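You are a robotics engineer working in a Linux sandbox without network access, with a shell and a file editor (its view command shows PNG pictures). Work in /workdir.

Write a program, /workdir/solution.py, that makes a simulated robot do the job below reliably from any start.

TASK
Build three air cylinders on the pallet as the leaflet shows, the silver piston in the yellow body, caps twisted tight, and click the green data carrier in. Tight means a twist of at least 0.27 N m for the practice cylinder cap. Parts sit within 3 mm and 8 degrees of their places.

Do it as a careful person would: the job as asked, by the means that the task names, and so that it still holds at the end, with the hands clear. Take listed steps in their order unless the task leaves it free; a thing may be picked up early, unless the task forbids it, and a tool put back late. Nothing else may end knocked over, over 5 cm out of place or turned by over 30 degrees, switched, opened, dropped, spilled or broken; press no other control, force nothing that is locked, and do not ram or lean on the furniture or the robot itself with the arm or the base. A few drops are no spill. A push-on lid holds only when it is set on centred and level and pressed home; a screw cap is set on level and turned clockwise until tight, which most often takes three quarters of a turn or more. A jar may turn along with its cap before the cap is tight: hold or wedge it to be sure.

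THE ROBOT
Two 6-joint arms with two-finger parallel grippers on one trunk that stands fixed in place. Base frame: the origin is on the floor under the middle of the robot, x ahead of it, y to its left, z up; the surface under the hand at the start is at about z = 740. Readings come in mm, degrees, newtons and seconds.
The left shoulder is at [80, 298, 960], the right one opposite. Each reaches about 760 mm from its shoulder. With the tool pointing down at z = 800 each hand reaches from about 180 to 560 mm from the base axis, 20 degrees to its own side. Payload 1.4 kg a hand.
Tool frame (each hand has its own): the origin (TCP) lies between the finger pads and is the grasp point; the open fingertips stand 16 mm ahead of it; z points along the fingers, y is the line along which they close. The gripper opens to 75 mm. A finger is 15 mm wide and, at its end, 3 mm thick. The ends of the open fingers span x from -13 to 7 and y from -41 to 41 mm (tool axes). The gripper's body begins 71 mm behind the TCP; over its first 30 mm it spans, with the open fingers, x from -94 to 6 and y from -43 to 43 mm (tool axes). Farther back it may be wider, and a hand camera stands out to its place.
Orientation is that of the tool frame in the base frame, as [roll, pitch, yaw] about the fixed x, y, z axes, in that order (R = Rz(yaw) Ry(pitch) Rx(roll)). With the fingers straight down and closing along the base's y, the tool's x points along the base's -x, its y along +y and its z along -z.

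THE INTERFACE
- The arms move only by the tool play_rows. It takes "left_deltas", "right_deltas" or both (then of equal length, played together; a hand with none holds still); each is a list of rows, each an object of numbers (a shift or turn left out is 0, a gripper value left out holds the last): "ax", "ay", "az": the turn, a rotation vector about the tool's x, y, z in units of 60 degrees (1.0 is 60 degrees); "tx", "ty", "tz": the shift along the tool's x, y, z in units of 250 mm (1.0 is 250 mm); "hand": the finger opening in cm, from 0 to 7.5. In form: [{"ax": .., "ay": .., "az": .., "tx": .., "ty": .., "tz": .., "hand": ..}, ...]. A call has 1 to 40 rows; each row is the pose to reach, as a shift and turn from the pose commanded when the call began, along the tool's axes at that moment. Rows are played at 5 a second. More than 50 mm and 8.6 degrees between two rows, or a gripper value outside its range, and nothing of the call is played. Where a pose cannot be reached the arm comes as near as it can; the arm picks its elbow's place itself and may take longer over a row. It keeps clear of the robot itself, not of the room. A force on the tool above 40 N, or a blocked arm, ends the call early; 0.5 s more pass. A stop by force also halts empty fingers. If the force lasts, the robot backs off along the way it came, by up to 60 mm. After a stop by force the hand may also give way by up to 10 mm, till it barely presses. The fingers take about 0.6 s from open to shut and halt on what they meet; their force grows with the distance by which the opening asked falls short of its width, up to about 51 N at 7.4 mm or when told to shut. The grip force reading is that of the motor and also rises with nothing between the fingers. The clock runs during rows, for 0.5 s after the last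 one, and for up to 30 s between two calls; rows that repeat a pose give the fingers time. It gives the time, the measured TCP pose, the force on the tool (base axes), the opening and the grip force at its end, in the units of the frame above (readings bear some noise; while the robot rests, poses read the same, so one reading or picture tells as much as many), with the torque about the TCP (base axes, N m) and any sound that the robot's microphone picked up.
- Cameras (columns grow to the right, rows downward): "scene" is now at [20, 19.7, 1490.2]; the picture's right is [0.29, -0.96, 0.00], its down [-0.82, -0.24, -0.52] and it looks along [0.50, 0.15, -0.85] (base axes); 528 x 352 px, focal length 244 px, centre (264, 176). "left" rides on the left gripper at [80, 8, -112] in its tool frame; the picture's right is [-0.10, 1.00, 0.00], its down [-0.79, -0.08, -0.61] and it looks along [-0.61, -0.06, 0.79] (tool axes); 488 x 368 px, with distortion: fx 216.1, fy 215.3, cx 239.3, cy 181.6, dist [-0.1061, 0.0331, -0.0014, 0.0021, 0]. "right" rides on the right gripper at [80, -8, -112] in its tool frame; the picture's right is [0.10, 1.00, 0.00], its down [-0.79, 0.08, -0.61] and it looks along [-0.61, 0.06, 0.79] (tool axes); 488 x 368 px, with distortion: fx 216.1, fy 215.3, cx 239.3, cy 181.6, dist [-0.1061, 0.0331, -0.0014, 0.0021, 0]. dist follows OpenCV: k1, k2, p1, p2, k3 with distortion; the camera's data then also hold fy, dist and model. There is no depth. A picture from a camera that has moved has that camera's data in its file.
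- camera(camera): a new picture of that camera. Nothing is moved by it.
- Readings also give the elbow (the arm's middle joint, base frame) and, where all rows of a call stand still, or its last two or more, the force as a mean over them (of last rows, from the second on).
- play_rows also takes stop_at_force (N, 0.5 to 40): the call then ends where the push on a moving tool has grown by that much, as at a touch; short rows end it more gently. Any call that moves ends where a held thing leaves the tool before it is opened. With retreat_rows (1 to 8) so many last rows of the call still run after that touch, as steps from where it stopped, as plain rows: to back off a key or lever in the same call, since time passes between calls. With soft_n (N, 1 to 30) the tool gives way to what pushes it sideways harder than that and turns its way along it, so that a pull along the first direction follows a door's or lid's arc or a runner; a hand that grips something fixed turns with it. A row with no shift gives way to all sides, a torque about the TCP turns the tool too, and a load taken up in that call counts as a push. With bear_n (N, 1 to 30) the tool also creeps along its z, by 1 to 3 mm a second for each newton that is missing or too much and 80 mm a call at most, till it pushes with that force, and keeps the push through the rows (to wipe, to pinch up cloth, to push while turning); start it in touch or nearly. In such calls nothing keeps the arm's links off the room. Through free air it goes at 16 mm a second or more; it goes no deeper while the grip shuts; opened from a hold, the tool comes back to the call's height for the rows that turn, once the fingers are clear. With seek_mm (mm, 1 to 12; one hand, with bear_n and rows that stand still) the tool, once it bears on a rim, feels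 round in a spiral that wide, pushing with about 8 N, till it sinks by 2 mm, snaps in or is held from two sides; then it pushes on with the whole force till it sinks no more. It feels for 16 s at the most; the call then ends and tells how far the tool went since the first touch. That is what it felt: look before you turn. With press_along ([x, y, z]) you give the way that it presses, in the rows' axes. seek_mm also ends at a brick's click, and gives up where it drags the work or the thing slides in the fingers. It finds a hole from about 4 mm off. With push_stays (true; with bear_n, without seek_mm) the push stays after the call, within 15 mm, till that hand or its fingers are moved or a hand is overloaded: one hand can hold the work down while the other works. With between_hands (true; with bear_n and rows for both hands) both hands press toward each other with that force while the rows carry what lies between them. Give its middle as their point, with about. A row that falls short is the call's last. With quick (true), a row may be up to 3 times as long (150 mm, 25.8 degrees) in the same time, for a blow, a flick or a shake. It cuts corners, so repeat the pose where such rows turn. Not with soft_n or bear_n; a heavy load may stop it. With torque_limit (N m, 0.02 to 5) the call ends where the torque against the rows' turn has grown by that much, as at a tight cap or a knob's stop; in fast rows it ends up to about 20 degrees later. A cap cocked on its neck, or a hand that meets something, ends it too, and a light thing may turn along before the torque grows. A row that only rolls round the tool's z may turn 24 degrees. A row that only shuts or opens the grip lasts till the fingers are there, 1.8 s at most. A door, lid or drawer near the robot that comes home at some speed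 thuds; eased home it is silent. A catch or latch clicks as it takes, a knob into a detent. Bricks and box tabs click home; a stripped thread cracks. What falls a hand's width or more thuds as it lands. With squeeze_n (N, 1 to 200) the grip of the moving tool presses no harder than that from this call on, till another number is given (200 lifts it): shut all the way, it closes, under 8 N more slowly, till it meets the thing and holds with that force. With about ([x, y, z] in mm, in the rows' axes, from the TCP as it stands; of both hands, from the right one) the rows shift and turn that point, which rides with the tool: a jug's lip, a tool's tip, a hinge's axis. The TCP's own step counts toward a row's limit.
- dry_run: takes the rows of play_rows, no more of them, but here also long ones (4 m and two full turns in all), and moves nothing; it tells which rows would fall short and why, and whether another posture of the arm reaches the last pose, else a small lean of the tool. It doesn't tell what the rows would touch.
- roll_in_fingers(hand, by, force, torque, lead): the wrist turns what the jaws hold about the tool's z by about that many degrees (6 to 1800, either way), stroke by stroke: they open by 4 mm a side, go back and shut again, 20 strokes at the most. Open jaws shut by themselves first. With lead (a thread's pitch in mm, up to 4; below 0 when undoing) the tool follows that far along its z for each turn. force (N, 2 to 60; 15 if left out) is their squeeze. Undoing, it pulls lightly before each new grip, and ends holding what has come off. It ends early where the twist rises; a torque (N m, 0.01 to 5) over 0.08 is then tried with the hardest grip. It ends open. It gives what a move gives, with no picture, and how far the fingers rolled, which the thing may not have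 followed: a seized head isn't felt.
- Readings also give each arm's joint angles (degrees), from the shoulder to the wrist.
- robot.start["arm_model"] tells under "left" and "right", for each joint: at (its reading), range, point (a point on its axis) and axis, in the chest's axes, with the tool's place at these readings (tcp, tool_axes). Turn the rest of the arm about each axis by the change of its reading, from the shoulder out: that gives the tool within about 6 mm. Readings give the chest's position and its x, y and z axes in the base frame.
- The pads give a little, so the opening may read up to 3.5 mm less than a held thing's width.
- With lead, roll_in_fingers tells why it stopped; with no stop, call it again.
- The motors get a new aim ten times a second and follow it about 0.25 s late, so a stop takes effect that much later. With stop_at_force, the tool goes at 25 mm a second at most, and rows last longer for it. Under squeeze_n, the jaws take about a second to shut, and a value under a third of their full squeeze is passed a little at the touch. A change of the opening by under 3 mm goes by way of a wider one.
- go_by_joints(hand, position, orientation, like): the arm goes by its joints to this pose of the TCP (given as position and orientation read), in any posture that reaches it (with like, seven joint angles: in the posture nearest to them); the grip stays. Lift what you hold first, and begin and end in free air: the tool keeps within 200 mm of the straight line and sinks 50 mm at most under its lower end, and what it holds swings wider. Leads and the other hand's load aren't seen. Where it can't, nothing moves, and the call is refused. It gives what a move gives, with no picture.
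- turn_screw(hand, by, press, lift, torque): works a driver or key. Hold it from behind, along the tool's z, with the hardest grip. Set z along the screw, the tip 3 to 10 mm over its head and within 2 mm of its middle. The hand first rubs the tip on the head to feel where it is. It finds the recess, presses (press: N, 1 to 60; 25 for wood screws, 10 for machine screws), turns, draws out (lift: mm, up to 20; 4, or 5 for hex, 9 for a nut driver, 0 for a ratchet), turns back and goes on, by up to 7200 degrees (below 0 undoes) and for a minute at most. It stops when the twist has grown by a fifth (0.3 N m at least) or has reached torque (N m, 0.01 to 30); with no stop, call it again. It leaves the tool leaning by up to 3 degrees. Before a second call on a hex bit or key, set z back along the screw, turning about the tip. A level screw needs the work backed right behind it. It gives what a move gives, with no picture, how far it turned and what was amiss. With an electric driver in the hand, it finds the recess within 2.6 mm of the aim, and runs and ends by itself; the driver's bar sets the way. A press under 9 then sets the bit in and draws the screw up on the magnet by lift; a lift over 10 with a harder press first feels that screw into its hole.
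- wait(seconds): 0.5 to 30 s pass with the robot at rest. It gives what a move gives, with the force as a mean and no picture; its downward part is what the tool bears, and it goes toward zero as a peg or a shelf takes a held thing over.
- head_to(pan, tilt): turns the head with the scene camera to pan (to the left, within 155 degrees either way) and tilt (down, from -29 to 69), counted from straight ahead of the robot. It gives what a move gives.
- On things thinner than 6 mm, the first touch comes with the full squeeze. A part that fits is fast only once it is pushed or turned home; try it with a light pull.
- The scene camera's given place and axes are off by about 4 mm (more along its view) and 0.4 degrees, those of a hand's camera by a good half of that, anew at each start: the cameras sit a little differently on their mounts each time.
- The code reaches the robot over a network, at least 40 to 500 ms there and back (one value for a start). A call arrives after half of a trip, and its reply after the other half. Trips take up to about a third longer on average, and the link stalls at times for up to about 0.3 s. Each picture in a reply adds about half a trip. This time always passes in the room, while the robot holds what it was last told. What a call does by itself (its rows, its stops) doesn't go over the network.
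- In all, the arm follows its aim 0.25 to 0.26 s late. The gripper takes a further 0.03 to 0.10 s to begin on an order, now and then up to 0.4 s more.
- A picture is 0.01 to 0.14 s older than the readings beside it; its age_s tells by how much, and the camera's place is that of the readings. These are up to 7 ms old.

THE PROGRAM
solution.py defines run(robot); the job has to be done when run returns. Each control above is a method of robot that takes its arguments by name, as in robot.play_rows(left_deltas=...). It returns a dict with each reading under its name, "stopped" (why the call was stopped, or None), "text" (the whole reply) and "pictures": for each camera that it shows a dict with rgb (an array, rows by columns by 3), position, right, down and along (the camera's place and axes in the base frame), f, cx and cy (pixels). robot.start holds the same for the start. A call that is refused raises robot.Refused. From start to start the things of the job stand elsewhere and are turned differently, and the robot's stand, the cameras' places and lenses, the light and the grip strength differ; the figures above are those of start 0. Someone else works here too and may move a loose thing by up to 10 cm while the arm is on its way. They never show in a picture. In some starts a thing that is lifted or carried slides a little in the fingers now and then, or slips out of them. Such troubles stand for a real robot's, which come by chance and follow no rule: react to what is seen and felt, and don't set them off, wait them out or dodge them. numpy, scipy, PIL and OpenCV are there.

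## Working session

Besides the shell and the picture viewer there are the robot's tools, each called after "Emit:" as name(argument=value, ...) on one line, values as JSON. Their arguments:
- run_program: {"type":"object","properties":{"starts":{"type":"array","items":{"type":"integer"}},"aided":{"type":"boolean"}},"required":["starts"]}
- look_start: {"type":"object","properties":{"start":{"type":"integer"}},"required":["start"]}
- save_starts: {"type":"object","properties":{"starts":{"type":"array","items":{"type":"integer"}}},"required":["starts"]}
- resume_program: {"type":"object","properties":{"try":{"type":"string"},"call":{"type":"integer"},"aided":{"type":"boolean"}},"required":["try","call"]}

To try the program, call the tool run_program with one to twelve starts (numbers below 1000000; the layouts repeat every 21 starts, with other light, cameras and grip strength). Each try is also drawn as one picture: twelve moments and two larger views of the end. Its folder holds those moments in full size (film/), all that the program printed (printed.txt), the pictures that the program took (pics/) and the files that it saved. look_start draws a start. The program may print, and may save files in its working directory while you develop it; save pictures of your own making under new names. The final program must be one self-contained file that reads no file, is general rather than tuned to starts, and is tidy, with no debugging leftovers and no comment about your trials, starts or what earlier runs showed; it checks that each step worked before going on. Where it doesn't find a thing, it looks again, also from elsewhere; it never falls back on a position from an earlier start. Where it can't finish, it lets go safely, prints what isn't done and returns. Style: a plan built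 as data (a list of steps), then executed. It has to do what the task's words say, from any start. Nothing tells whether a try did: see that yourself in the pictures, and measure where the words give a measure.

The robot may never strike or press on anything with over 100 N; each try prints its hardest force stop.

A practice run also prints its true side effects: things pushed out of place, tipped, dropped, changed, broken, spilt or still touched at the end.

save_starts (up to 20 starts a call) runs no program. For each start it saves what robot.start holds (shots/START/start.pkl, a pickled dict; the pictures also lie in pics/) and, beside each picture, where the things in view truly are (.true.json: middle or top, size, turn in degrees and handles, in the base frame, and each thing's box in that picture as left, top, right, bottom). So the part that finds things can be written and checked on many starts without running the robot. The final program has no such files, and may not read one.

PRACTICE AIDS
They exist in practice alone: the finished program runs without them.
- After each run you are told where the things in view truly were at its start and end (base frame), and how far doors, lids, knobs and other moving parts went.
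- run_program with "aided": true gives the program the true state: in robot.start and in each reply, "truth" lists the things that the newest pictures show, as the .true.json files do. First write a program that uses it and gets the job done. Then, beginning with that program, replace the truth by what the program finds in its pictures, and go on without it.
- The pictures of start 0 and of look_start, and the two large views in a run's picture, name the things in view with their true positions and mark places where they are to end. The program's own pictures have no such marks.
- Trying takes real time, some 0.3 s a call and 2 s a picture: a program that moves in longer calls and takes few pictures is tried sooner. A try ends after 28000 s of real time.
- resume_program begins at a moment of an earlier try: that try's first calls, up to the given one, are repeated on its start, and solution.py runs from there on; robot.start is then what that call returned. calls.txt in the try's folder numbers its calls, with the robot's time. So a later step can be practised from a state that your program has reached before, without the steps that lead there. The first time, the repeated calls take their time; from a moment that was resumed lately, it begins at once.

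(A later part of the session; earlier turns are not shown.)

```bash
cd /workdir && cat src/i_job.py dev/trace.py dev/short.py
```

```text
# ---------------------------------------------------------------- the job

STATIONS = {"red": -74.0, "yellow": 0.0, "white": 74.0}
# For what goes into a body: its seat's level, and the rim, height, depth and lean of that seat.
INSIDE = {"black piston": (4, 23, 7, 10, 12 * DEG), "silver piston": (4, 23, 7, 10, 12 * DEG),
          "spring": (8, 19, 10, 9.5, 9 * DEG), "cap": (23, 7, 6, 4, 4 * DEG)}
TIGHT_READING = 0.58
FREE_TURN = 50 * DEG
# The helping hand comes from a little below the cylinder's foot, which keeps its fingers out of the other's way.
HELPER_TILT = 110 * DEG


@dataclass
class Tightening:
    """How far the tightening of a cap has got: which arm turns it, the tilt at which that arm carries the
    cylinder, the height at which its fingertips take the cap, and how far the cap has turned freely."""
    arm: Arm = None
    tilt: float = 0.0
    height: float = 31.5
    free: float = 0.0
    done: bool = False


class Job:
    """The steps that a plan is made of. Each checks its own result and raises Trouble if that is wrong."""

    def __init__(self, robot):
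        self.world = World(robot)
        self.hands = Hands(self.world)
        self.bodies, self.tightenings = {}, {station: Tightening() for station in STATIONS}

    def pocket(self, station):
        return Seat(self.world.pallet, np.array([STATIONS[station], 14, 22]), 6, 6, 7, 4 * DEG)

    def bring(self, name, seat):
        """Gets a part into a hand that reaches its seat, by way of the table if need be, and leads it in."""
        hands = self.hands
        for _ in range(4):
            part = next((arm.held for arm in self.world.arms if arm.held), None) or hands.fetch(name, seat)
            if part.name == name and hands.way_to(part, seat):
                hands.lead_in(part, seat)
                return part
            hands.set_aside(part)
        raise Trouble(f"the {name} does not get within reach of its seat")

    def insert(self, name, seat):
        part = self.bring(name, seat)
        arm = part.holder
        self.hands.let_go(arm)
        self.hands.check_seated(arm, part, seat)
        return part

    def look_around(self):
        self.hands.survey()
        if not self.world.pallet.known:
            self.hands.find_pallet()

    def set_body(self, station):
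        seat = self.pocket(station)
        self.bodies[station] = self.insert(f"{station} body", seat)
        self.bodies[station].seat = seat.spot
        self.world.use_up(f"{station} body")

    def inside(self, name, station):
        level, *entry = INSIDE[name]
        return Seat(self.bodies[station], level * UP, *entry)

    def drop_in(self, name, station):
        seat = self.inside(name, station)
        part = self.bring(name, seat)
        arm = part.holder
        self.hands.open_on(arm)
        self.hands.forget(part)
        self.hands.feel_over(arm, part, seat)
        self.world.use_up(name)
        self.world.look(arm)

    def set_cap(self, station):
        self.hands.forget(self.insert("cap", self.inside("cap", station)))
        self.world.use_up("cap")
        self.bodies[station].name = f"{station} cylinder"

    def click_carrier(self):
        seat = Seat(self.world.pallet, np.array([0, -38, 22]), 6, 5, 2.5, 0.0)
        carrier = self.bring("carrier", seat)
        arm = carrier.holder
        arm.grip(0, FIRM)
        for force in (5, 9, 13, 17, 21):
            if "snap" in str(arm.press(carrier.local_pose()[0], force).get("heard")):
                break
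        else:
            raise Trouble("the carrier does not click")
        self.hands.let_go(arm)
        self.hands.check_seated(arm, carrier, seat)
        carrier.seat = seat.spot
        self.world.use_up("carrier")

    # -- tightening takes both hands, since a body turns in its pocket before its cap is tight

    @staticmethod
    def meeting(arm):
        """Where an arm offers a cylinder to the other hand: its foot, its lean and the two hands' yaws."""
        helper, place = arm.partner, np.array([370, 60 * arm.side, 880.0])
        own, others = (unit((place - one.points[0]) * [1, 1, 0]) for one in (arm, helper))
        lean = turn_between(UP, unit(UP + 0.67 * others - 0.19 * own))
        return place, lean, helper.heading(place) - 90 * DEG * arm.side, helper.heading(place)

    def sight_between_hands(self, arm, cylinder):
        """Looks at the cylinder that the other hand holds."""
        self.world.belief.loosen(cylinder, [0.7] * 3 + [0.5 * DEG] * 3)
        self.hands.see(arm, cylinder)

    def hand_over(self, arm, cylinder):
        """The other hand takes hold of a cylinder's body from the side, and this one lets go."""
        hands, helper = self.hands, arm.partner
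        place, lean, yaw, helper_yaw = self.meeting(arm)
        origin, axes = hands.over(cylinder, np.zeros(3), yaw)
        hands.travel(arm, place + lean @ origin, lean @ axes)
        self.world.look(arm)

        def beside(back):
            foot, frame = cylinder.pose()
            tool = turn_between(lean[:, 2], frame[:, 2]) @ lean @ tool_axes(helper_yaw, HELPER_TILT)
            return foot + 10 * frame[:, 2] + (6 - back) * tool[:, 2] - tool @ TIP, tool
        helper.swing(helper.joints_for(*beside(70))[0], 75)
        for back in (35, 0):
            hands.see(helper, cylinder)
            helper.go(*beside(back), step=8)
        self.world.track(self.world.look(helper), cylinder)
        origin, tool = beside(0)
        helper.trim(TIP, origin + tool @ TIP, 0, 1.5, 2.5)
        hands.close_on(helper, cylinder, FIRM)
        self.release_above(arm, cylinder, 28)

    @staticmethod
    def release_above(arm, cylinder, rise):
        arm.follow([arm.q])
        arm.grip(62)
        arm.shift(cylinder.pose()[1][:, 2] * rise)

    def from_above(self, arm, cylinder, height, yaw, tilt):
        """Puts the open fingers round the cylinder that the other hand holds, with their tips at a height on it."""
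        def tool():
            lean = self.meeting(arm)[1]
            return turn_between(lean[:, 2], cylinder.pose()[1][:, 2]) @ lean @ tool_axes(yaw, tilt)

        def tip_at(level):
            return tip_for(replace(cylinder.shape, hold=level), np.zeros(3), np.eye(3), cylinder.pose()[1].T @ tool()) \
                @ cylinder.pose()[1].T + cylinder.pose()[0]
        arm.go(tip_at(46) - tool() @ TIP, tool(), 62)
        self.sight_between_hands(arm, cylinder)
        arm.go(tip_at(height) - tool() @ TIP, tool(), step=5)
        for _ in range(3):
            self.sight_between_hands(arm, cylinder)
            before = arm.q
            arm.trim(TIP, tip_at(height), 0, 1.5, 0.7 if height > 25 else 2)
            if arm.q is before:
                break

    def twist(self, arm, cylinder):
        """Turns the gripped cap clockwise. Returns how far it went freely, and whether it then stopped hard."""
        (place, axes), (origin, tool), free, angle = cylinder.pose(), arm.true_pose(arm.q), 0.0, 0.0
        for goal in np.r_[15, 35, 55:125:8] * DEG:
            path = [arm.q]
            for angle in np.linspace(angle, goal, int((goal - angle) / (8.1 * DEG)) + 2)[1:]:
                turn = rot(-axes[:, 2] * angle)
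                path.append(arm.joints_for(place + turn @ (origin - place), turn @ tool, path[-1])[0])
            arm.follow(path[1:], load=np.r_[-3 * axes[:, 2], 0, 0, 0])
            torque = arm.moment @ axes[:, 2]
            self.trace.append((round(angle / DEG), round(torque, 2), arm.width))
            if arm.width < 42:
                break
            if torque > TIGHT_READING:
                return free, True
            free = angle if torque < 0.35 else free
        return free, False

    def turn_cap(self, cylinder, state):
        """Turns the cap till it stops. A stop with no free turn before it means that the fingers have the body too."""
        arm = state.arm
        for _ in range(5):
            self.from_above(arm, cylinder, state.height, self.meeting(arm)[2] + 55 * DEG, 0)
            arm.grip(39, FIRM)
            self.trace = []
            free, hard = self.twist(arm, cylinder) if arm.width > 44 else (0.0, False)
            state.free += free
            state.done = hard and state.free >= FREE_TURN
            self.release_above(arm, cylinder, 15)
            if state.done:
                return
            state.height += 0.8 if hard else -0.7
        raise Trouble("the cap does not come tight")

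    def tighten(self, station):
        hands, cylinder, seat, state = self.hands, self.bodies[station], self.pocket(station), self.tightenings[station]
        if cylinder.holder is None and not state.done:
            way = hands.planner.toward(cylinder, seat)
            if way is None:
                raise Trouble("no hand can take the cylinder")
            hands.hover(cylinder, way)
            if not self.world.track(self.world.look(way.arm), cylinder):
                hands.find_pallet()
                raise Trouble("the cylinder is not where it was")
            hands.take(cylinder, way, FIRM)
            state.arm, state.tilt = way.arm, way.tilt
        arm, helper = state.arm, state.arm.partner
        if not state.done:
            if cylinder.holder is arm:
                self.hand_over(arm, cylinder)
            self.turn_cap(cylinder, state)
        if cylinder.holder is helper:
            self.from_above(arm, cylinder, cylinder.shape.hold, self.meeting(arm)[2], state.tilt)
            hands.close_on(arm, cylinder, FIRM)
            helper.grip(75)
            helper.shift(-helper.true_pose()[1][:, 2] * 65, step=15)
        self.insert(cylinder.name, seat).seat = seat.spot


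PLAN = [
    ("look_around",),
    ("set_body", "red"), ("set_body", "yellow"), ("set_body", "white"),
    ("drop_in", "black piston", "red"), ("drop_in", "silver piston", "yellow"), ("drop_in", "black piston", "white"),
    ("drop_in", "spring", "red"), ("drop_in", "spring", "yellow"), ("drop_in", "spring", "white"),
    ("set_cap", "red"), ("set_cap", "yellow"), ("set_cap", "white"),
    ("tighten", "red"), ("tighten", "yellow"), ("tighten", "white"),
    ("click_carrier",),
]


def run(robot):
    job = Job(robot)
    for action, *details in PLAN:
        for attempt in range(4):
            try:
                if attempt == 2:
                    job.world.start_afresh()
                    job.look_around()
                getattr(job, action)(*details)
                break
            except Trouble as trouble:
                print(action, *details, "-", trouble)
                job.hands.recover()
        else:
            return
    for arm in job.world.arms:
        job.hands.park(arm)
import pickle, time, traceback, functools, sys
np.set_printoptions(legacy='1.25',precision=1,suppress=True,linewidth=220)
NM={'practice pallet':'pallet','cylinder shell board':'shell board','piston and spring board':'piston board','practice cylinder cap':'cap','data carrier':'carrier','practice spring':'spring'}
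def short(n): return NM.get(n,n.replace('practice ','').replace('cylinder ',''))
class Logged:
    def __init__(s,robot,save=False):
        s.r=robot; s.start=robot.start; s.Refused=robot.Refused; s.log=[('start',{},robot.start)]; s.truth=[]; s.save=save
    def __getattr__(s,name):
        def call(**kw):
            try: r=getattr(s.r,name)(**kw)
            except s.Refused as e:
                s.log.append((name,kw,('refused',str(e)))); print('  #%d REFUSED'%len(s.log),e); raise
            s.log.append((name,kw,dict(r,text='',pictures={k:dict(p,rgb=None) for k,p in r.get('pictures',{}).items()})))
            if name=='camera': s.truth=r.get('truth',[])
            if r.get('heard'): print('  #%d heard'%(len(s.log)-1),r['heard'])
            return r
        return call
G={}
_print=print
TF=open('trace.txt','w')
def print(*a,**k):
    if k: return _print(*a,**k)
    _print(*a,file=TF,flush=True)
    if not str(a[0]).lstrip().startswith('#') or 'REPLAY' in globals(): _print(*a)
def say(*a): print('  #%d'%(len(G['L'].log)-1),*a)
def true_of(th):
    T=G['L'].truth; n=th.name.replace('cylinder','body'); c=[t for t in T if short(t['name'])==n]
    if not c: return 'no truth'
    m=th.pose()[0]+th.pose()[1][:,2]*(15 if 'cyl' in th.name else th.shape.top/2); t=min(c,key=lambda t:norm(t['centre']-m))
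    return 'true %s z%s tilt %s yaw %s est-true %s'%(t['centre'][:2],t['foot_top_z'],t['tilt'],t['yaw'],m-t['centre'])
def wrapm(cls,name,before=None,after=None):
    f=getattr(cls,name)
    @functools.wraps(f)
    def g(*a,**k):
        if before: before(*a,**k)
        r=f(*a,**k)
        if after: after(r,*a,**k)
        return r
    setattr(cls,name,g)
def W_(w): return '%s yaw%+.0f tilt%.0f c%.1f'%(w.arm.name[0],wrap(w.yaw)/DEG,w.tilt/DEG,w.cost)
_match=match
def match(view,thing,others=()):
    G['fit']=f=_match(view,thing,others); return f
def fit_(): f=G['fit']; return 'none' if f is None else 'q%.2f n%d s%.0f %s'%(f.quality,f.count,f.surprise,f.twist[:3])
def tr_(r,w,v,th,*a):
    G.setdefault('q',[]).append((len(G['L'].log)-1,th.name,bool(th.holder),r,fit_()))
    if not r: say('NOT tracked',th.name,'held' if th.holder else '',fit_(),true_of(th) if hasattr(th.shape,'hold') else '')
wrapm(World,'track',after=tr_)
wrapm(World,'find_fixture',lambda w,v,th:G.update(was=th.pose()[0]),lambda r,w,v,th:say('find_fixture',th.name,th.known,th.pose()[0]) if th.name!='leaflet' and norm(th.pose()[0]-G['was'])>5 else 0)
wrapm(Hands,'take',lambda h,p,w,*a:say('take',p.name,p.middle(),W_(w),'lean %.0f'%(lean_of(p.pose()[1][:,2])/DEG)),lambda r,h,p,w,*a:say('  held',p.local_pose()[0],'w',w.arm.width,fit_(),true_of(p)))
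wrapm(Hands,'set_aside',after=lambda r,h,p:say('set aside',p.name,p.middle()))
wrapm(Hands,'carry_to',after=lambda r,h,p,s:say('carry_to',p.holder.name,'yaw %.0f tilt %.0f'%(r/DEG,upright_tilt(p.local_pose()[1][:,2])/DEG)))
wrapm(Hands,'lead_in',lambda h,p,s:G.update(seat=s),lambda r,h,p,s:G.update(seat=None))
def sk0(a,*r,**k):
    if G.get('seat') and a.held: G['from']=a.held.pose()[0]-G['seat'].place(G['seat'].rim)
def sk1(r,a,*x,**k):
    if G.get('seat') and a.held:
        s=G['seat']; o=s.outward(a); F=np.array([o,np.cross(UP,o),UP]); d=a.dip(a.held.local_pose()[0])[1]
        say('  sink',a.held.name,'at rim',(F@(G['from']+d*G['from'][2]))[:2],'from %.1f to'%G['from'][2],F@(a.held.pose()[0]-s.place(s.rim)))
wrapm(Arm,'sink',sk0,sk1)
wrapm(Arm,'grip',after=lambda r,a,o,s=200:say('  pinch',a.width) if s==6 else 0)
_cs=Hands.check_seated
def cs(h,a,p,s):
    try: _cs(h,a,p,s)
    finally: say('  seated',h.note,true_of(p))
Hands.check_seated=cs
def th_(r,w,v,p):
    d=p.local_pose()[0]-G['before']
    if norm(d)>1.5: say('  SLID',p.name,d,fit_(),true_of(p))
wrapm(World,'track_held',lambda w,v,p:G.update(before=p.local_pose()[0]),th_)
wrapm(Hands,'survey',after=lambda r,h:say('survey',[(p.name,tuple(p.middle()[:2].round().astype(int).tolist()),round(float(p.sightings),1))+(() if stands(p.pose()[1]) else ('LYING',)) for p in h.world.loose()]))
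wrapm(Job,'hand_over',after=lambda r,j,a,c:say('handed over',c.local_pose()[0],c.holder.width))
wrapm(Job,'from_above',after=lambda r,j,a,c,*k:say('from above',(a.at(TIP)-c.pose()[0])@c.pose()[1],a.width,true_of(c)))
wrapm(Job,'twist',after=lambda r,j,a,c:say('twist',' '.join('%d:%.2f'%t[:2] for t in j.trace),'w',j.trace[-1][2],r[1]))
for n in {s[0] for s in PLAN}: wrapm(Job,n,lambda j,*a,n=n:print('#%d'%(len(G['L'].log)-1),n,*a,'cpu %.0f'%time.process_time()))
_run=run
def run(robot):
    G['L']=L=Logged(robot); t=time.process_time()
    try: _run(L)
    except Exception: print(traceback.format_exc())
    finally:
        pickle.dump(L.log,open('log.pkl','wb')); pickle.dump(G.get('q'),open('q.pkl','wb')); print('calls',len(L.log),'pictures',sum(l[0]=='camera' for l in L.log),'cpu',round(time.process_time()-t))
PLAN=[s for s in PLAN if s[0] not in ("tighten","click_carrier")]
```

```bash
cd /workdir && cat src/c_view.py src/d_things.py
```

```text
# ---------------------------------------------------------------- pictures

GREY = np.ones(3) / 3
EITHER = np.zeros(3)
FIT_DOUBT = np.r_[0.25, 0.25, 0.5, [0.2 * DEG] * 3]
# A finger as x, thickness and z in the tool's axes.
FINGER = np.array([(6, 0, 17), (-6, 0, 17), (6, 3, 17), (-6, 3, 17), (9, 4, -5), (-20, 4, -5), (11, 15, -40),
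                   (-45, 15, -40), (12, 0, -66), (-62, 0, -62), (12, 22, -64), (-62, 22, -62)], float)


def camera_pose(picture):
    return np.array(picture["position"], float), rot(turn_of(np.array([picture[k] for k in ("right", "down", "along")]).T))


def sample(image, pixels):
    """The image's values at pixel places of any shape."""
    flat = pixels.reshape(-1, 2).astype(np.float32)
    flat = np.pad(flat, ((0, -len(flat) % 512), (0, 0))).reshape(-1, 512, 2)
    values = cv2.remap(image, flat, None, cv2.INTER_LINEAR, borderMode=cv2.BORDER_REPLICATE)
    return values.reshape((-1,) + image.shape[2:])[:pixels.size // 2].reshape(pixels.shape[:-1] + image.shape[2:])


class View:
    """A picture with its camera, which is the scene's or rides on an arm."""

    def __init__(self, picture, belief, arm=None):
        self.rgb, self.belief, self.arm = np.asarray(picture["rgb"]), belief, arm
        self.given = camera_pose(picture)
        self.focal = np.array([picture["f"], picture.get("fy", picture["f"])])
        self.centre, self.dist = np.array([picture["cx"], picture["cy"]]), np.array(picture.get("dist", np.zeros(5)))
        self.hidden = np.ones(self.rgb.shape[:2], np.float32)
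        self.hidden[3:-3, 3:-3] = 0
        if arm:
            self.hide_gripper()
        image = cv2.GaussianBlur(self.rgb.astype(np.float32), (0, 0), 0.7)
        self.image = image / np.float32(self.table_colour(image))
        self.slopes = {}

    def table_colour(self, image):
        """The commonest pale grey of the picture, which stands for white."""
        pixels = image[self.hidden == 0][::7]
        pixels = pixels[(pixels.min(1) > 0.7 * pixels.max(1)) & (pixels.mean(1) > 45)]
        return np.median(pixels, axis=0) if len(pixels) > 50 else np.full(3, 128.0)

    def hide_gripper(self):
        mask = np.zeros(self.hidden.shape, np.uint8)
        eye, sight, _ = self.pose(self.arm)
        for side in (1, -1):
            pixels = self.pixels((FINGER * [1, side, 1] + [0, side * self.arm.width / 2, 0] - eye) @ sight)
            cv2.fillConvexPoly(mask, cv2.convexHull(np.int32(pixels.round())), 1)
        cv2.fillConvexPoly(mask, np.int32([(88, 240), (402, 240), (350, 368), (135, 368)]), 1)
        self.hidden = np.maximum(self.hidden, cv2.dilate(mask, np.ones((7, 7), np.uint8)))

    def pose(self, holder=None):
        """The camera's place, axes and their slopes: in the base frame, or in that of its own tool."""
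        if self.arm is None:
            error = self.belief["scene"]
            return self.given[0] + error[:3], rot(error[3:]) @ self.given[1], self.belief.slopes({"scene": np.eye(6)})
        error, slopes = self.belief[self.arm.name, "mount"], self.belief.slopes({(self.arm.name, "mount"): np.eye(6)})
        eye, sight = self.arm.mount[0] + error[:3], rot(error[3:]) @ self.arm.mount[1]
        if holder is self.arm:
            return eye, sight, slopes
        place, axes, tool_slopes = self.arm.true_pose(with_slopes=True)
        return place + axes @ eye, axes @ sight, carried(tool_slopes, axes @ eye) + turned(axes, slopes)

    def pixels(self, points):
        """Where points given in the camera's axes fall in the picture."""
        depth = np.maximum(points[..., 2], 1)
        x, y = np.clip(points[..., 0] / depth, -2, 2), np.clip(points[..., 1] / depth, -2, 2)
        k1, k2, p1, p2, k3 = self.dist.tolist()
        r2 = x * x + y * y
        scale = 1 + r2 * (k1 + r2 * (k2 + r2 * k3))
        return self.centre + self.focal * np.stack([x * scale + 2 * p1 * x * y + p2 * (r2 + 2 * x * x),
                                                    y * scale + p1 * (r2 + 2 * y * y) + 2 * p2 * x * y], -1)

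    def project(self, points):
        eye, sight, _ = self.pose()
        return self.pixels((np.asarray(points, float) - eye) @ sight)

    def ray(self, pixel):
        """The direction in which a pixel looks."""
        point = np.r_[(pixel - self.centre) / self.focal, 1]
        for _ in range(8):
            point[:2] += (pixel - self.pixels(point)) / self.focal
        return self.pose()[1] @ unit(point)

    def relative(self, thing):
        """A thing's place and axes in the camera's axes, and their slopes."""
        own = thing.holder is not None and thing.holder is self.arm
        eye, sight, camera_slopes = self.pose(thing.holder if own else None)
        place, axes, slopes = thing.local_pose() if own else thing.pose(with_slopes=True)
        return (place - eye) @ sight, sight.T @ axes, turned(sight.T, slopes - carried(camera_slopes, place - eye))

    def gradient(self, blur):
        if blur not in self.slopes:
            image = cv2.GaussianBlur(self.image, (0, 0), blur)
            self.slopes[blur] = [cv2.Sobel(image, -1, *order) * (blur + 0.7) / 8 for order in ((1, 0), (0, 1))]
        return self.slopes[blur]


@dataclass
class Edges:
    """Points on a thing's edges, in its own axes. The picture's value along colour rises toward side."""
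    points: np.ndarray
    tangents: np.ndarray
    sides: np.ndarray
    colours: np.ndarray

    @staticmethod
    def join(parts):
        return Edges(*(np.vstack([getattr(part, key) for part in parts]) for key in Edges.__annotations__))

    def __getitem__(self, which):
        return Edges(*(getattr(self, key)[which] for key in Edges.__annotations__))

    def in_picture(self, view, place, axes):
        """The points' pixels, and the edges' directions and normals there."""
        pixels, ahead, aside = (view.pixels((self.points + 0.3 * way) @ axes.T + place)
                                for way in (0, self.tangents, self.sides))
        along = unit(ahead - pixels)
        normals = along[:, ::-1] * [-1, 1]
        return pixels, along, normals * np.where(((aside - pixels) * normals).sum(1) < 0, -1, 1)[:, None]


def ring(centre, radius, count, outward, colour):
    angles = np.arange(count) * 2 * np.pi / count
    out = np.c_[np.cos(angles), np.sin(angles), 0 * angles]
    return Edges(centre + radius * out, np.cross(UP, out), outward * out, np.tile(colour, (count, 1)))


def stroke(a, b, count, side, colour):
    a, b = np.array(a, float), np.array(b, float)
    return Edges(a + (b - a) * ((np.arange(count) + 0.5) / count)[:, None],
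                 *(np.tile(v, (count, 1)) for v in (unit(b - a), unit(side), colour)))


def strength(change, colours):
    """How strongly a change of colour speaks for an edge of the expected kind."""
    return np.where(colours.any(-1), (change * colours).sum(-1), norm(change) / np.sqrt(3))


def find_edges(view, edges, place, axes, reach):
    """For each point the nearest clear edge across it: its pixel, the normal and a weight."""
    pixels, along, normals = edges.in_picture(view, place, axes)
    steps = np.arange(-reach - 1, reach + 1.01, 0.5)
    grid = (pixels[:, None, None] + steps[:, None, None] * normals[:, None, None]
            + np.array([-1, 0, 1])[:, None] * along[:, None, None])
    values = sample(view.image, grid).mean(2)
    rise, steps = strength(values[:, 2:] - values[:, :-2], edges.colours[:, None]), steps[2:-2]
    before, here, after = rise[:, :-2], rise[:, 1:-1], rise[:, 2:]
    merit = (here >= before) * (here > after) * np.sqrt(np.maximum(here, 0)) * np.exp(-0.8 * (steps / reach) ** 2)
    best = np.arange(len(pixels)), merit.argmax(1)
    offset = steps[best[1]] + 0.25 * (before - after)[best] / np.minimum((before - 2 * here + after)[best], -1e-6)
    found = pixels + normals * np.where(merit[best] > 0, offset, 0)[:, None]
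    return found, normals, np.clip((here[best] - 0.005) / 0.025, 0, 1) * (merit[best] > 0)


def scatter(view, edges, place, axes, spread, count):
    """A few promising twists of a thing, picked from many that its spread allows."""
    edges = edges[::max(1, len(edges.points) // 60)]
    pixels, along, normals = (v.astype(np.float32) for v in edges.in_picture(view, place, axes))
    values, vectors = np.linalg.eigh(spread)
    root, arms = vectors * np.sqrt(np.maximum(values, 0)), edges.points @ axes.T
    _, sizes, ways = np.linalg.svd(pixel_slopes(view, arms, place).reshape(-1, 6) @ root / np.sqrt(len(pixels)), False)
    if sizes[0] < 0.8:
        return [np.zeros(6)]
    random, colours = np.random.default_rng(0), edges.colours.astype(np.float32)

    def best_of(draws, blur, count):
        twists = draws @ ways @ root.T
        spots = view.pixels(np.float32(arms @ rot(twists[:, 3:]).transpose(0, 2, 1) + place + twists[:, None, :3]))
        dx, dy = (sample(image, spots) for image in view.gradient(blur))
        across = strength(dx * normals[:, :1] + dy * normals[:, 1:], colours)
        lengthwise = norm(dx * along[:, :1] + dy * along[:, 1:]) / np.sqrt(3)
        merit = ((across - lengthwise) / (abs(across) + lengthwise + 0.02) * (1 - sample(view.hidden, spots))).mean(1)
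        merit -= 0.002 * (draws ** 2).sum(1)
        picks = []
        for _ in range(count):
            picks.append(draws[merit.argmax()])
            merit[norm((draws - picks[-1]) * sizes) < 3.5] = -9
        return np.array(picks)

    number = int(np.clip(np.prod(np.maximum(sizes * 3.5, 1)), 150, 6000))
    picks = best_of(np.r_[[np.zeros(6)], random.uniform(-3.5, 3.5, (number, 6)) * np.clip(sizes / 1.5, 0, 1) ** 2],
                    1.8 if number > 1500 else 1.0, 3 * count)
    nearby = picks[:, None] + random.normal(size=(min(number // 8, 120), 6)) * np.minimum(1.5 / (sizes + 1e-9), 1)
    return best_of(np.r_[picks, nearby.reshape(-1, 6)], 1.0, count) @ ways @ root.T


def pixel_slopes(view, arms, place):
    """How the pixels of points (arms from place, in the camera's axes) move with a twist about place."""
    base = view.pixels(arms + place)
    by_shift = np.stack([view.pixels(arms + place + 0.01 * step) - base for step in np.eye(3)], -1) / 0.01
    return np.concatenate([by_shift, np.cross(arms[:, None], by_shift)], -1)


@dataclass
class Match:
    """A thing fitted to a picture: the twist from where it was believed, and how good the fit is."""
    twist: np.ndarray
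    information: np.ndarray
    pull: np.ndarray
    quality: float
    count: int
    surprise: float

    @property
    def evidence(self):
        return self.quality * np.sqrt(self.count) * (1 - 0.003 * self.surprise)


def refine(view, edges, place, axes, spread, twist, reaches=(4, 3, 2, 2)):
    """Fits the edges to the picture, starting from a twist and held by the spread."""
    prior = np.linalg.inv(spread + np.diag([1e-4] * 3 + [1e-9] * 3))
    for reach in reaches:
        now = place + twist[:3], rot(twist[3:]) @ axes
        found, normals, weights = find_edges(view, edges, *now, reach)
        seen = sample(view.hidden, found) < 0.1
        arms = edges.points @ now[1].T
        slopes = np.einsum("ni,nij->nj", normals, pixel_slopes(view, arms, now[0]))
        target = ((found - view.pixels(arms + now[0])) * normals).sum(1) + slopes @ twist
        for _ in range(4):
            miss = target - slopes @ twist
            trust = seen * weights / (1 + (miss / (0.3 * reach)) ** 2) / (0.5 + seen.sum() / 200)
            information, pull = slopes.T @ (slopes * trust[:, None]), slopes.T @ (trust * target)
            twist = np.linalg.solve(information + prior, pull)
    agreement = weights * np.exp(-0.5 * ((target - slopes @ twist) / 0.8) ** 2)
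    return Match(twist, information, pull, agreement[seen].sum() / (seen.sum() + 3), seen.sum(), twist @ prior @ twist)


# ---------------------------------------------------------------- the things

@dataclass
class Plate:
    """A flat carrier with round pockets (x, y, radius) and pegs (x, y); its origin lies on the table."""
    half: tuple
    top: float
    pockets: list
    lip: float
    colour: np.ndarray = field(default_factory=lambda: EITHER)
    base: tuple = None
    label: tuple = None
    pegs: tuple = ()

    def edges(self, eye):
        parts = [ring(np.array([x, y, self.lip]), r, int(10 + 1.1 * r), 1, GREY) for x, y, r in self.pockets]
        for out in np.array([(1.0, 0, 0), (-1, 0, 0), (0, 1, 0), (0, -1, 0)]):
            def side(half, height, toward, colour):
                middle, run = out * (*half, 0) + height * UP, np.cross(UP, out) * (half[0] - 11, half[1] - 11, 0)
                return stroke(middle - run, middle + run, int(norm(run) / 4), toward, colour)
            facing = eye @ out > abs(out[:2]) @ self.half + 15
            parts.append(side(self.half, self.top, -out, GREY if facing else self.colour))
            if facing and self.base:
                parts += [side(self.base, 4.2, -UP, GREY)]
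        if self.label:
            x0, x1, y0, y1 = self.label
            corners = np.array([(x0, y0, self.top), (x1, y0, self.top), (x1, y1, self.top), (x0, y1, self.top)])
            for a, b in zip(corners, np.roll(corners, -1, 0)):
                gap = 1.5 * unit(b - a)
                parts.append(stroke(a + gap, b - gap, int(norm(b - a) / 4) + 1, np.cross(UP, b - a), GREY))
        return Edges.join(parts)

    def gap(self, points):
        """About how far points lie outside the shape."""
        z = points[..., 2]
        gaps = [np.maximum((abs(points[..., :2]) - self.half).max(-1), z - self.top)]
        return np.min(gaps + [np.maximum(norm(points[..., :2] - peg) - PEG_RADIUS, z - PEG_TOP) for peg in self.pegs], axis=0)

    @property
    def hull(self):
        return np.array([np.r_[np.multiply(half, (x, y)), z] for x in (-1, 1) for y in (-1, 1)
                         for half, z in ((self.base or self.half, 0), (self.half, self.top))])


@dataclass
class Leaflet:
    """A folded card that stands on its foot line and leans back toward its y axis."""
    half: float = 210.0
    back: float = 134.0
    depth: float = 195.0
    top: float = 265.0
    lip: float = 0.0

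    def edges(self, eye):
        corners = np.array([(-self.half, 0, 0), (self.half, 0, 0), (self.half, self.back, self.top), (-self.half, self.back, self.top)])
        return Edges.join([stroke(a, b, 50, corners.mean(0) - (a + b) / 2, GREY)
                           for a, b in zip(corners, np.roll(corners, -1, 0))])

    def gap(self, points):
        x, y, z = np.moveaxis(points, -1, 0)
        face = (z * self.back - y * self.top) / np.hypot(self.back, self.top)
        return np.max([abs(x) - self.half, face, y - self.depth, z - self.top], axis=0)

    @property
    def hull(self):
        return np.array([(x, y, z) for x in (-self.half, self.half) for y, z in ((0, 0), (self.depth, 0), (self.back, self.top))])


@dataclass
class Round:
    """A part about its z axis. It fills tubes (inner radius, outer radius, foot, top); it shows the outlines of
    drums (radius, foot, top, colour) and marks (radius, height, outward, colour). The fingers take it where it
    is width across, with their tips at the height hold."""
    tubes: list
    drums: list
    marks: list
    width: float
    hold: float

    def edges(self, eye):
        parts = [ring(z * UP, r, int(12 + 1.3 * r), outward, colour) for r, z, outward, colour in self.marks]
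        toward = unit(eye * [1, 1, 0])
        for r, foot, top, colour in self.drums:
            for z, sign in ((top, -1), (foot, 1))[:1 if foot is None else 2]:
                rim = ring(z * UP, r, int(14 + 1.5 * r), -1, colour)
                parts.append(rim[(eye[2] - z) * sign * ((rim.points - eye) * rim.sides).sum(1) > 0])
            foot = top / 2 if foot is None else foot
            near = r / max(norm(eye[:2]), r + 1)
            if top - foot > 6 and norm(eye[:2]) > 0.3 * abs(eye[2] - top) + r:
                for sign in (1, -1):
                    out = toward * near + sign * np.cross(UP, toward) * np.sqrt(1 - near ** 2)
                    parts.append(stroke(r * out + (foot + 1) * UP, r * out + (top - 1) * UP, int((top - foot) / 3), -out, colour))
        edges = Edges.join(parts)
        rays = edges.points[:, None] + unit(eye - edges.points)[:, None] * np.arange(2.0, 60, 1.5)[:, None]
        return edges[(self.gap(rays) > -0.6).all(1)]

    def gap(self, points):
        r, z = norm(points[..., :2]), points[..., 2]
        return np.min([np.max([(inner or -99) - r, r - outer, foot - z, z - top], axis=0)
                       for inner, outer, foot, top in self.tubes], axis=0)

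    @property
    def radius(self):
        return max(tube[1] for tube in self.tubes)

    @property
    def top(self):
        return max(tube[3] for tube in self.tubes)

    @property
    def hull(self):
        return np.vstack([ring(z * UP, outer, 12, 1, GREY).points for _, outer, *heights in self.tubes for z in heights])


class Fingers:
    """The outline of a hand's fingers, which shows how its camera sits."""

    def __init__(self, arm):
        self.holder, self.shape = arm, self

    def local_pose(self):
        return np.zeros(3), np.eye(3), np.zeros((6, len(self.holder.belief.mean)))

    def edges(self, eye):
        lines = [((-7.4, 0, 13), (-41.1, 0, -37), 14, (-1, 0, 0.6)), ((7, 2.7, 12), (8, 3.7, 2), 4, (0, 1, 0)),
                 ((9, 4.2, -10), (10, 13.05, -36), 10, (0, 1, 0)), ((10, 16, -42), (11, 20.7, -58), 8, (0, 1, 0)),
                 ((4.5, 0.5, 17.6), (4.5, 2.5, 17.6), 2, (0.3, 0, 1))]
        gap = np.array([0, self.holder.width / 2, 0])
        return Edges.join([stroke((a + gap) * flip, (b + gap) * flip, count, side * flip, GREY)
                           for a, b, count, side in lines for flip in np.array([(1, 1, 1), (1, -1, 1)])])


class Thing:
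    """A thing and its believed pose: in the base frame, or in that of the tool that holds it."""

    def __init__(self, belief, name):
        self.belief, self.name = belief, name
        self.holder, self.seat, self.axes, self.known = None, None, np.eye(3), False
        self.sightings, self.shine, self.coils, self.handled = 0.0, 0.0, 0.0, False
        belief.put(self, np.zeros(6), np.zeros(6))

    @property
    def shape(self):
        return SHAPES[self.name]

    def put(self, place, axes, sigma):
        self.axes, self.known = axes, True
        self.belief.put(self, np.r_[place, 0, 0, 0], sigma)

    def local_pose(self):
        values = self.belief[self]
        return values[:3].copy(), rot(values[3:]) @ self.axes, self.belief.slopes({self: np.eye(6)})

    def pose(self, with_slopes=False):
        if self.holder is None and not with_slopes:
            values = self.belief[self]
            return values[:3].copy(), rot(values[3:]) @ self.axes
        place, axes, slopes = self.local_pose()
        if self.holder:
            origin, frame, tool_slopes = self.holder.true_pose(with_slopes=True)
            slopes = turned(frame, slopes) + carried(tool_slopes, frame @ place)
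            place, axes = origin + frame @ place, frame @ axes
        return (place, axes, slopes) if with_slopes else (place, axes)

    def hand_to(self, holder):
        """From now on the thing rides with this arm's tool, or stays in the room if that is None."""
        place, axes, slopes = self.pose(with_slopes=True)
        if holder:
            origin, frame, tool_slopes = holder.true_pose(with_slopes=True)
            slopes = turned(frame.T, slopes - carried(tool_slopes, place - origin))
            place, axes = (place - origin) @ frame, frame.T @ axes
        if self.holder:
            self.holder.held = None
        if holder:
            holder.held, self.seat, self.handled = self, None, True
        self.holder, self.axes = holder, axes
        self.belief.derive(self, np.r_[place, 0, 0, 0], slopes)

    @property
    def sure(self):
        return self.handled or self.sightings > 1.2 or not isinstance(self.shape, Round)

    def middle(self):
        place, axes = self.pose()
        return place + axes[:, 2] * self.shape.top / 2

    def gap(self, points):
        place, axes = self.pose()
        return self.shape.gap((points - place) @ axes)


def body(colour, bore):
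    return Round([(20, 24, 0, 30), (bore, 14.3, 0, 27), (0, 24, 0, 4)], [(23.8, 0.9, 29.65, colour)],
                 [(20.35, 29.65, 1, GREY), (14.3, 26.35, -1, GREY), (bore + 0.1, 26.2, 1, GREY)], 47, 14)


def piston(colour, radius, foot, marks):
    return Round([(0, radius, 0, 4), (0, 4.5, 4, 27)], [(radius, foot, 4.2, colour), (4.4, None, 26.5, colour)], marks, 8.3, 15)


def cylinder(colour):
    """A body with its cap on."""
    return Round([(0, 24, 0, 35)], [(23.8, 0.9, 29.65, colour), (23.55, 30.8, 34.5, BLUE)], [(5.5, 34.7, 1, EITHER)], 47, 20)


RED, YELLOW, BLUE, GREEN, BLACK = np.array([(1, -0.5, -0.5), (0.5, 0.5, -1), (-0.7, -0.2, 0.9), (-0.6, 1, -0.4), (-1, 0, 0)])
PEG_RADIUS, PEG_TOP = 14.0, 26.0
SHAPES = {
    "leaflet": Leaflet(),
    "pallet": Plate((105.3, 55.25), 28.1, [(x, 14, 25.07) for x in (-74.1, 0, 74.1)] + [(0, -38, 6.44)], 27.1,
                    base=(108.55, 59.05), label=(27.05, 73.3, -46.8, -33.05)),
    "piston board": Plate((100.1, 80.1), 14, [(x, y, r) for x in (-76, 0, 76) for y, r in ((-50, 12.6), (0, 11.3))]
                          + [(0, 50, 6.7)], 13.5, GREY),
    "shell board": Plate((110, 80.1), 14, [(x, -42.2, 25.5) for x in (-76, 0, 76)], 13.35, pegs=[(x, 42) for x in (-76, 0, 76)]),
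    "red body": body(RED, 12), "yellow body": body(YELLOW, 11), "white body": body(EITHER, 12),
    "red cylinder": cylinder(RED), "yellow cylinder": cylinder(YELLOW), "white cylinder": cylinder(EITHER),
    "black piston": piston(BLACK, 11, 0.3, []), "silver piston": piston(EITHER, 10, 3, [(2.35, 27.5, 1, GREY)]),
    "spring": Round([(0, 10, 0, 20)], [(9.6, 0.1, 20.1, EITHER)], [], 19, 11),
    "cap": Round([(5.5, 24, 8, 12), (15, 19.5, 0, 8)], [(23.55, 7.8, 11.5, BLUE)], [(5.5, 11.7, 1, EITHER)], 47, 5),
    "carrier": Round([(0, 9.5, 5.5, 20), (0, 6, 0, 5.5)], [(9.5, 5, 18.9, GREEN)],
                     [(6.3, 19.8, -1, GREY), (4.4, 19.8, 1, GREY)], 19, 12),
}


def visible_edges(view, thing, place, axes, others):
    """The thing's edges that nothing hides from the camera."""
    edges = thing.shape.edges(-place @ axes)
    if isinstance(thing, Fingers):
        return edges
    eye, sight, _ = view.pose()
    points = (edges.points @ axes.T + place) @ sight.T + eye
    rays = points[:, None] + unit(eye - points)[:, None] * np.r_[3:30:3.0, 30:130:6.0][:, None]
    clear = np.ones(len(points), bool)
    for other in others:
        if other is not thing and other.known and other.sure:
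            clear &= (other.gap(rays) > (1.5 if isinstance(other.shape, Round) else 0.0)).all(1)
    return edges[clear]


def match(view, thing, others=()):
    """The best fit of a thing to the picture near where it is believed; None if too little shows."""
    place, axes, slopes = view.relative(thing)
    if place[2] < 20:
        return None
    spread = view.belief.spread(slopes)
    edges = visible_edges(view, thing, place, axes, others)
    if len(edges.points) < 12:
        return None
    fits = [refine(view, edges, place, axes, spread, twist) for twist in scatter(view, edges, place, axes, spread, 4)]
    best = max(fits, key=lambda fit: fit.evidence)
    edges = visible_edges(view, thing, place + best.twist[:3], rot(best.twist[3:]) @ axes, others)
    if len(edges.points) < 12:
        return None
    best = refine(view, edges, place, axes, spread, best.twist, (2.5, 2))
    return best if best.count >= 12 else None


def adopt(view, thing, fit):
    """Takes a fit into the belief."""
    belief, (place, axes, slopes) = view.belief, view.relative(thing)
    before, soften = belief.mean.copy(), np.linalg.inv(np.eye(6) + fit.information * FIT_DOUBT ** 2)
    information, pull = soften @ fit.information, soften @ fit.pull
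    for _ in range(3 if norm(fit.twist[3:]) > DEG else 1):
        now, turn, slopes = view.relative(thing)
        linear = np.r_[now - place, turn_of(turn @ axes.T)] - slopes @ (belief.mean - before)
        blend = belief.cov @ slopes.T @ np.linalg.inv(np.eye(6) + information @ belief.spread(slopes))
        belief.mean = before + blend @ (pull - information @ linear)
    belief.cov -= blend @ information @ slopes @ belief.cov
    belief.cov = (belief.cov + belief.cov.T) / 2
```

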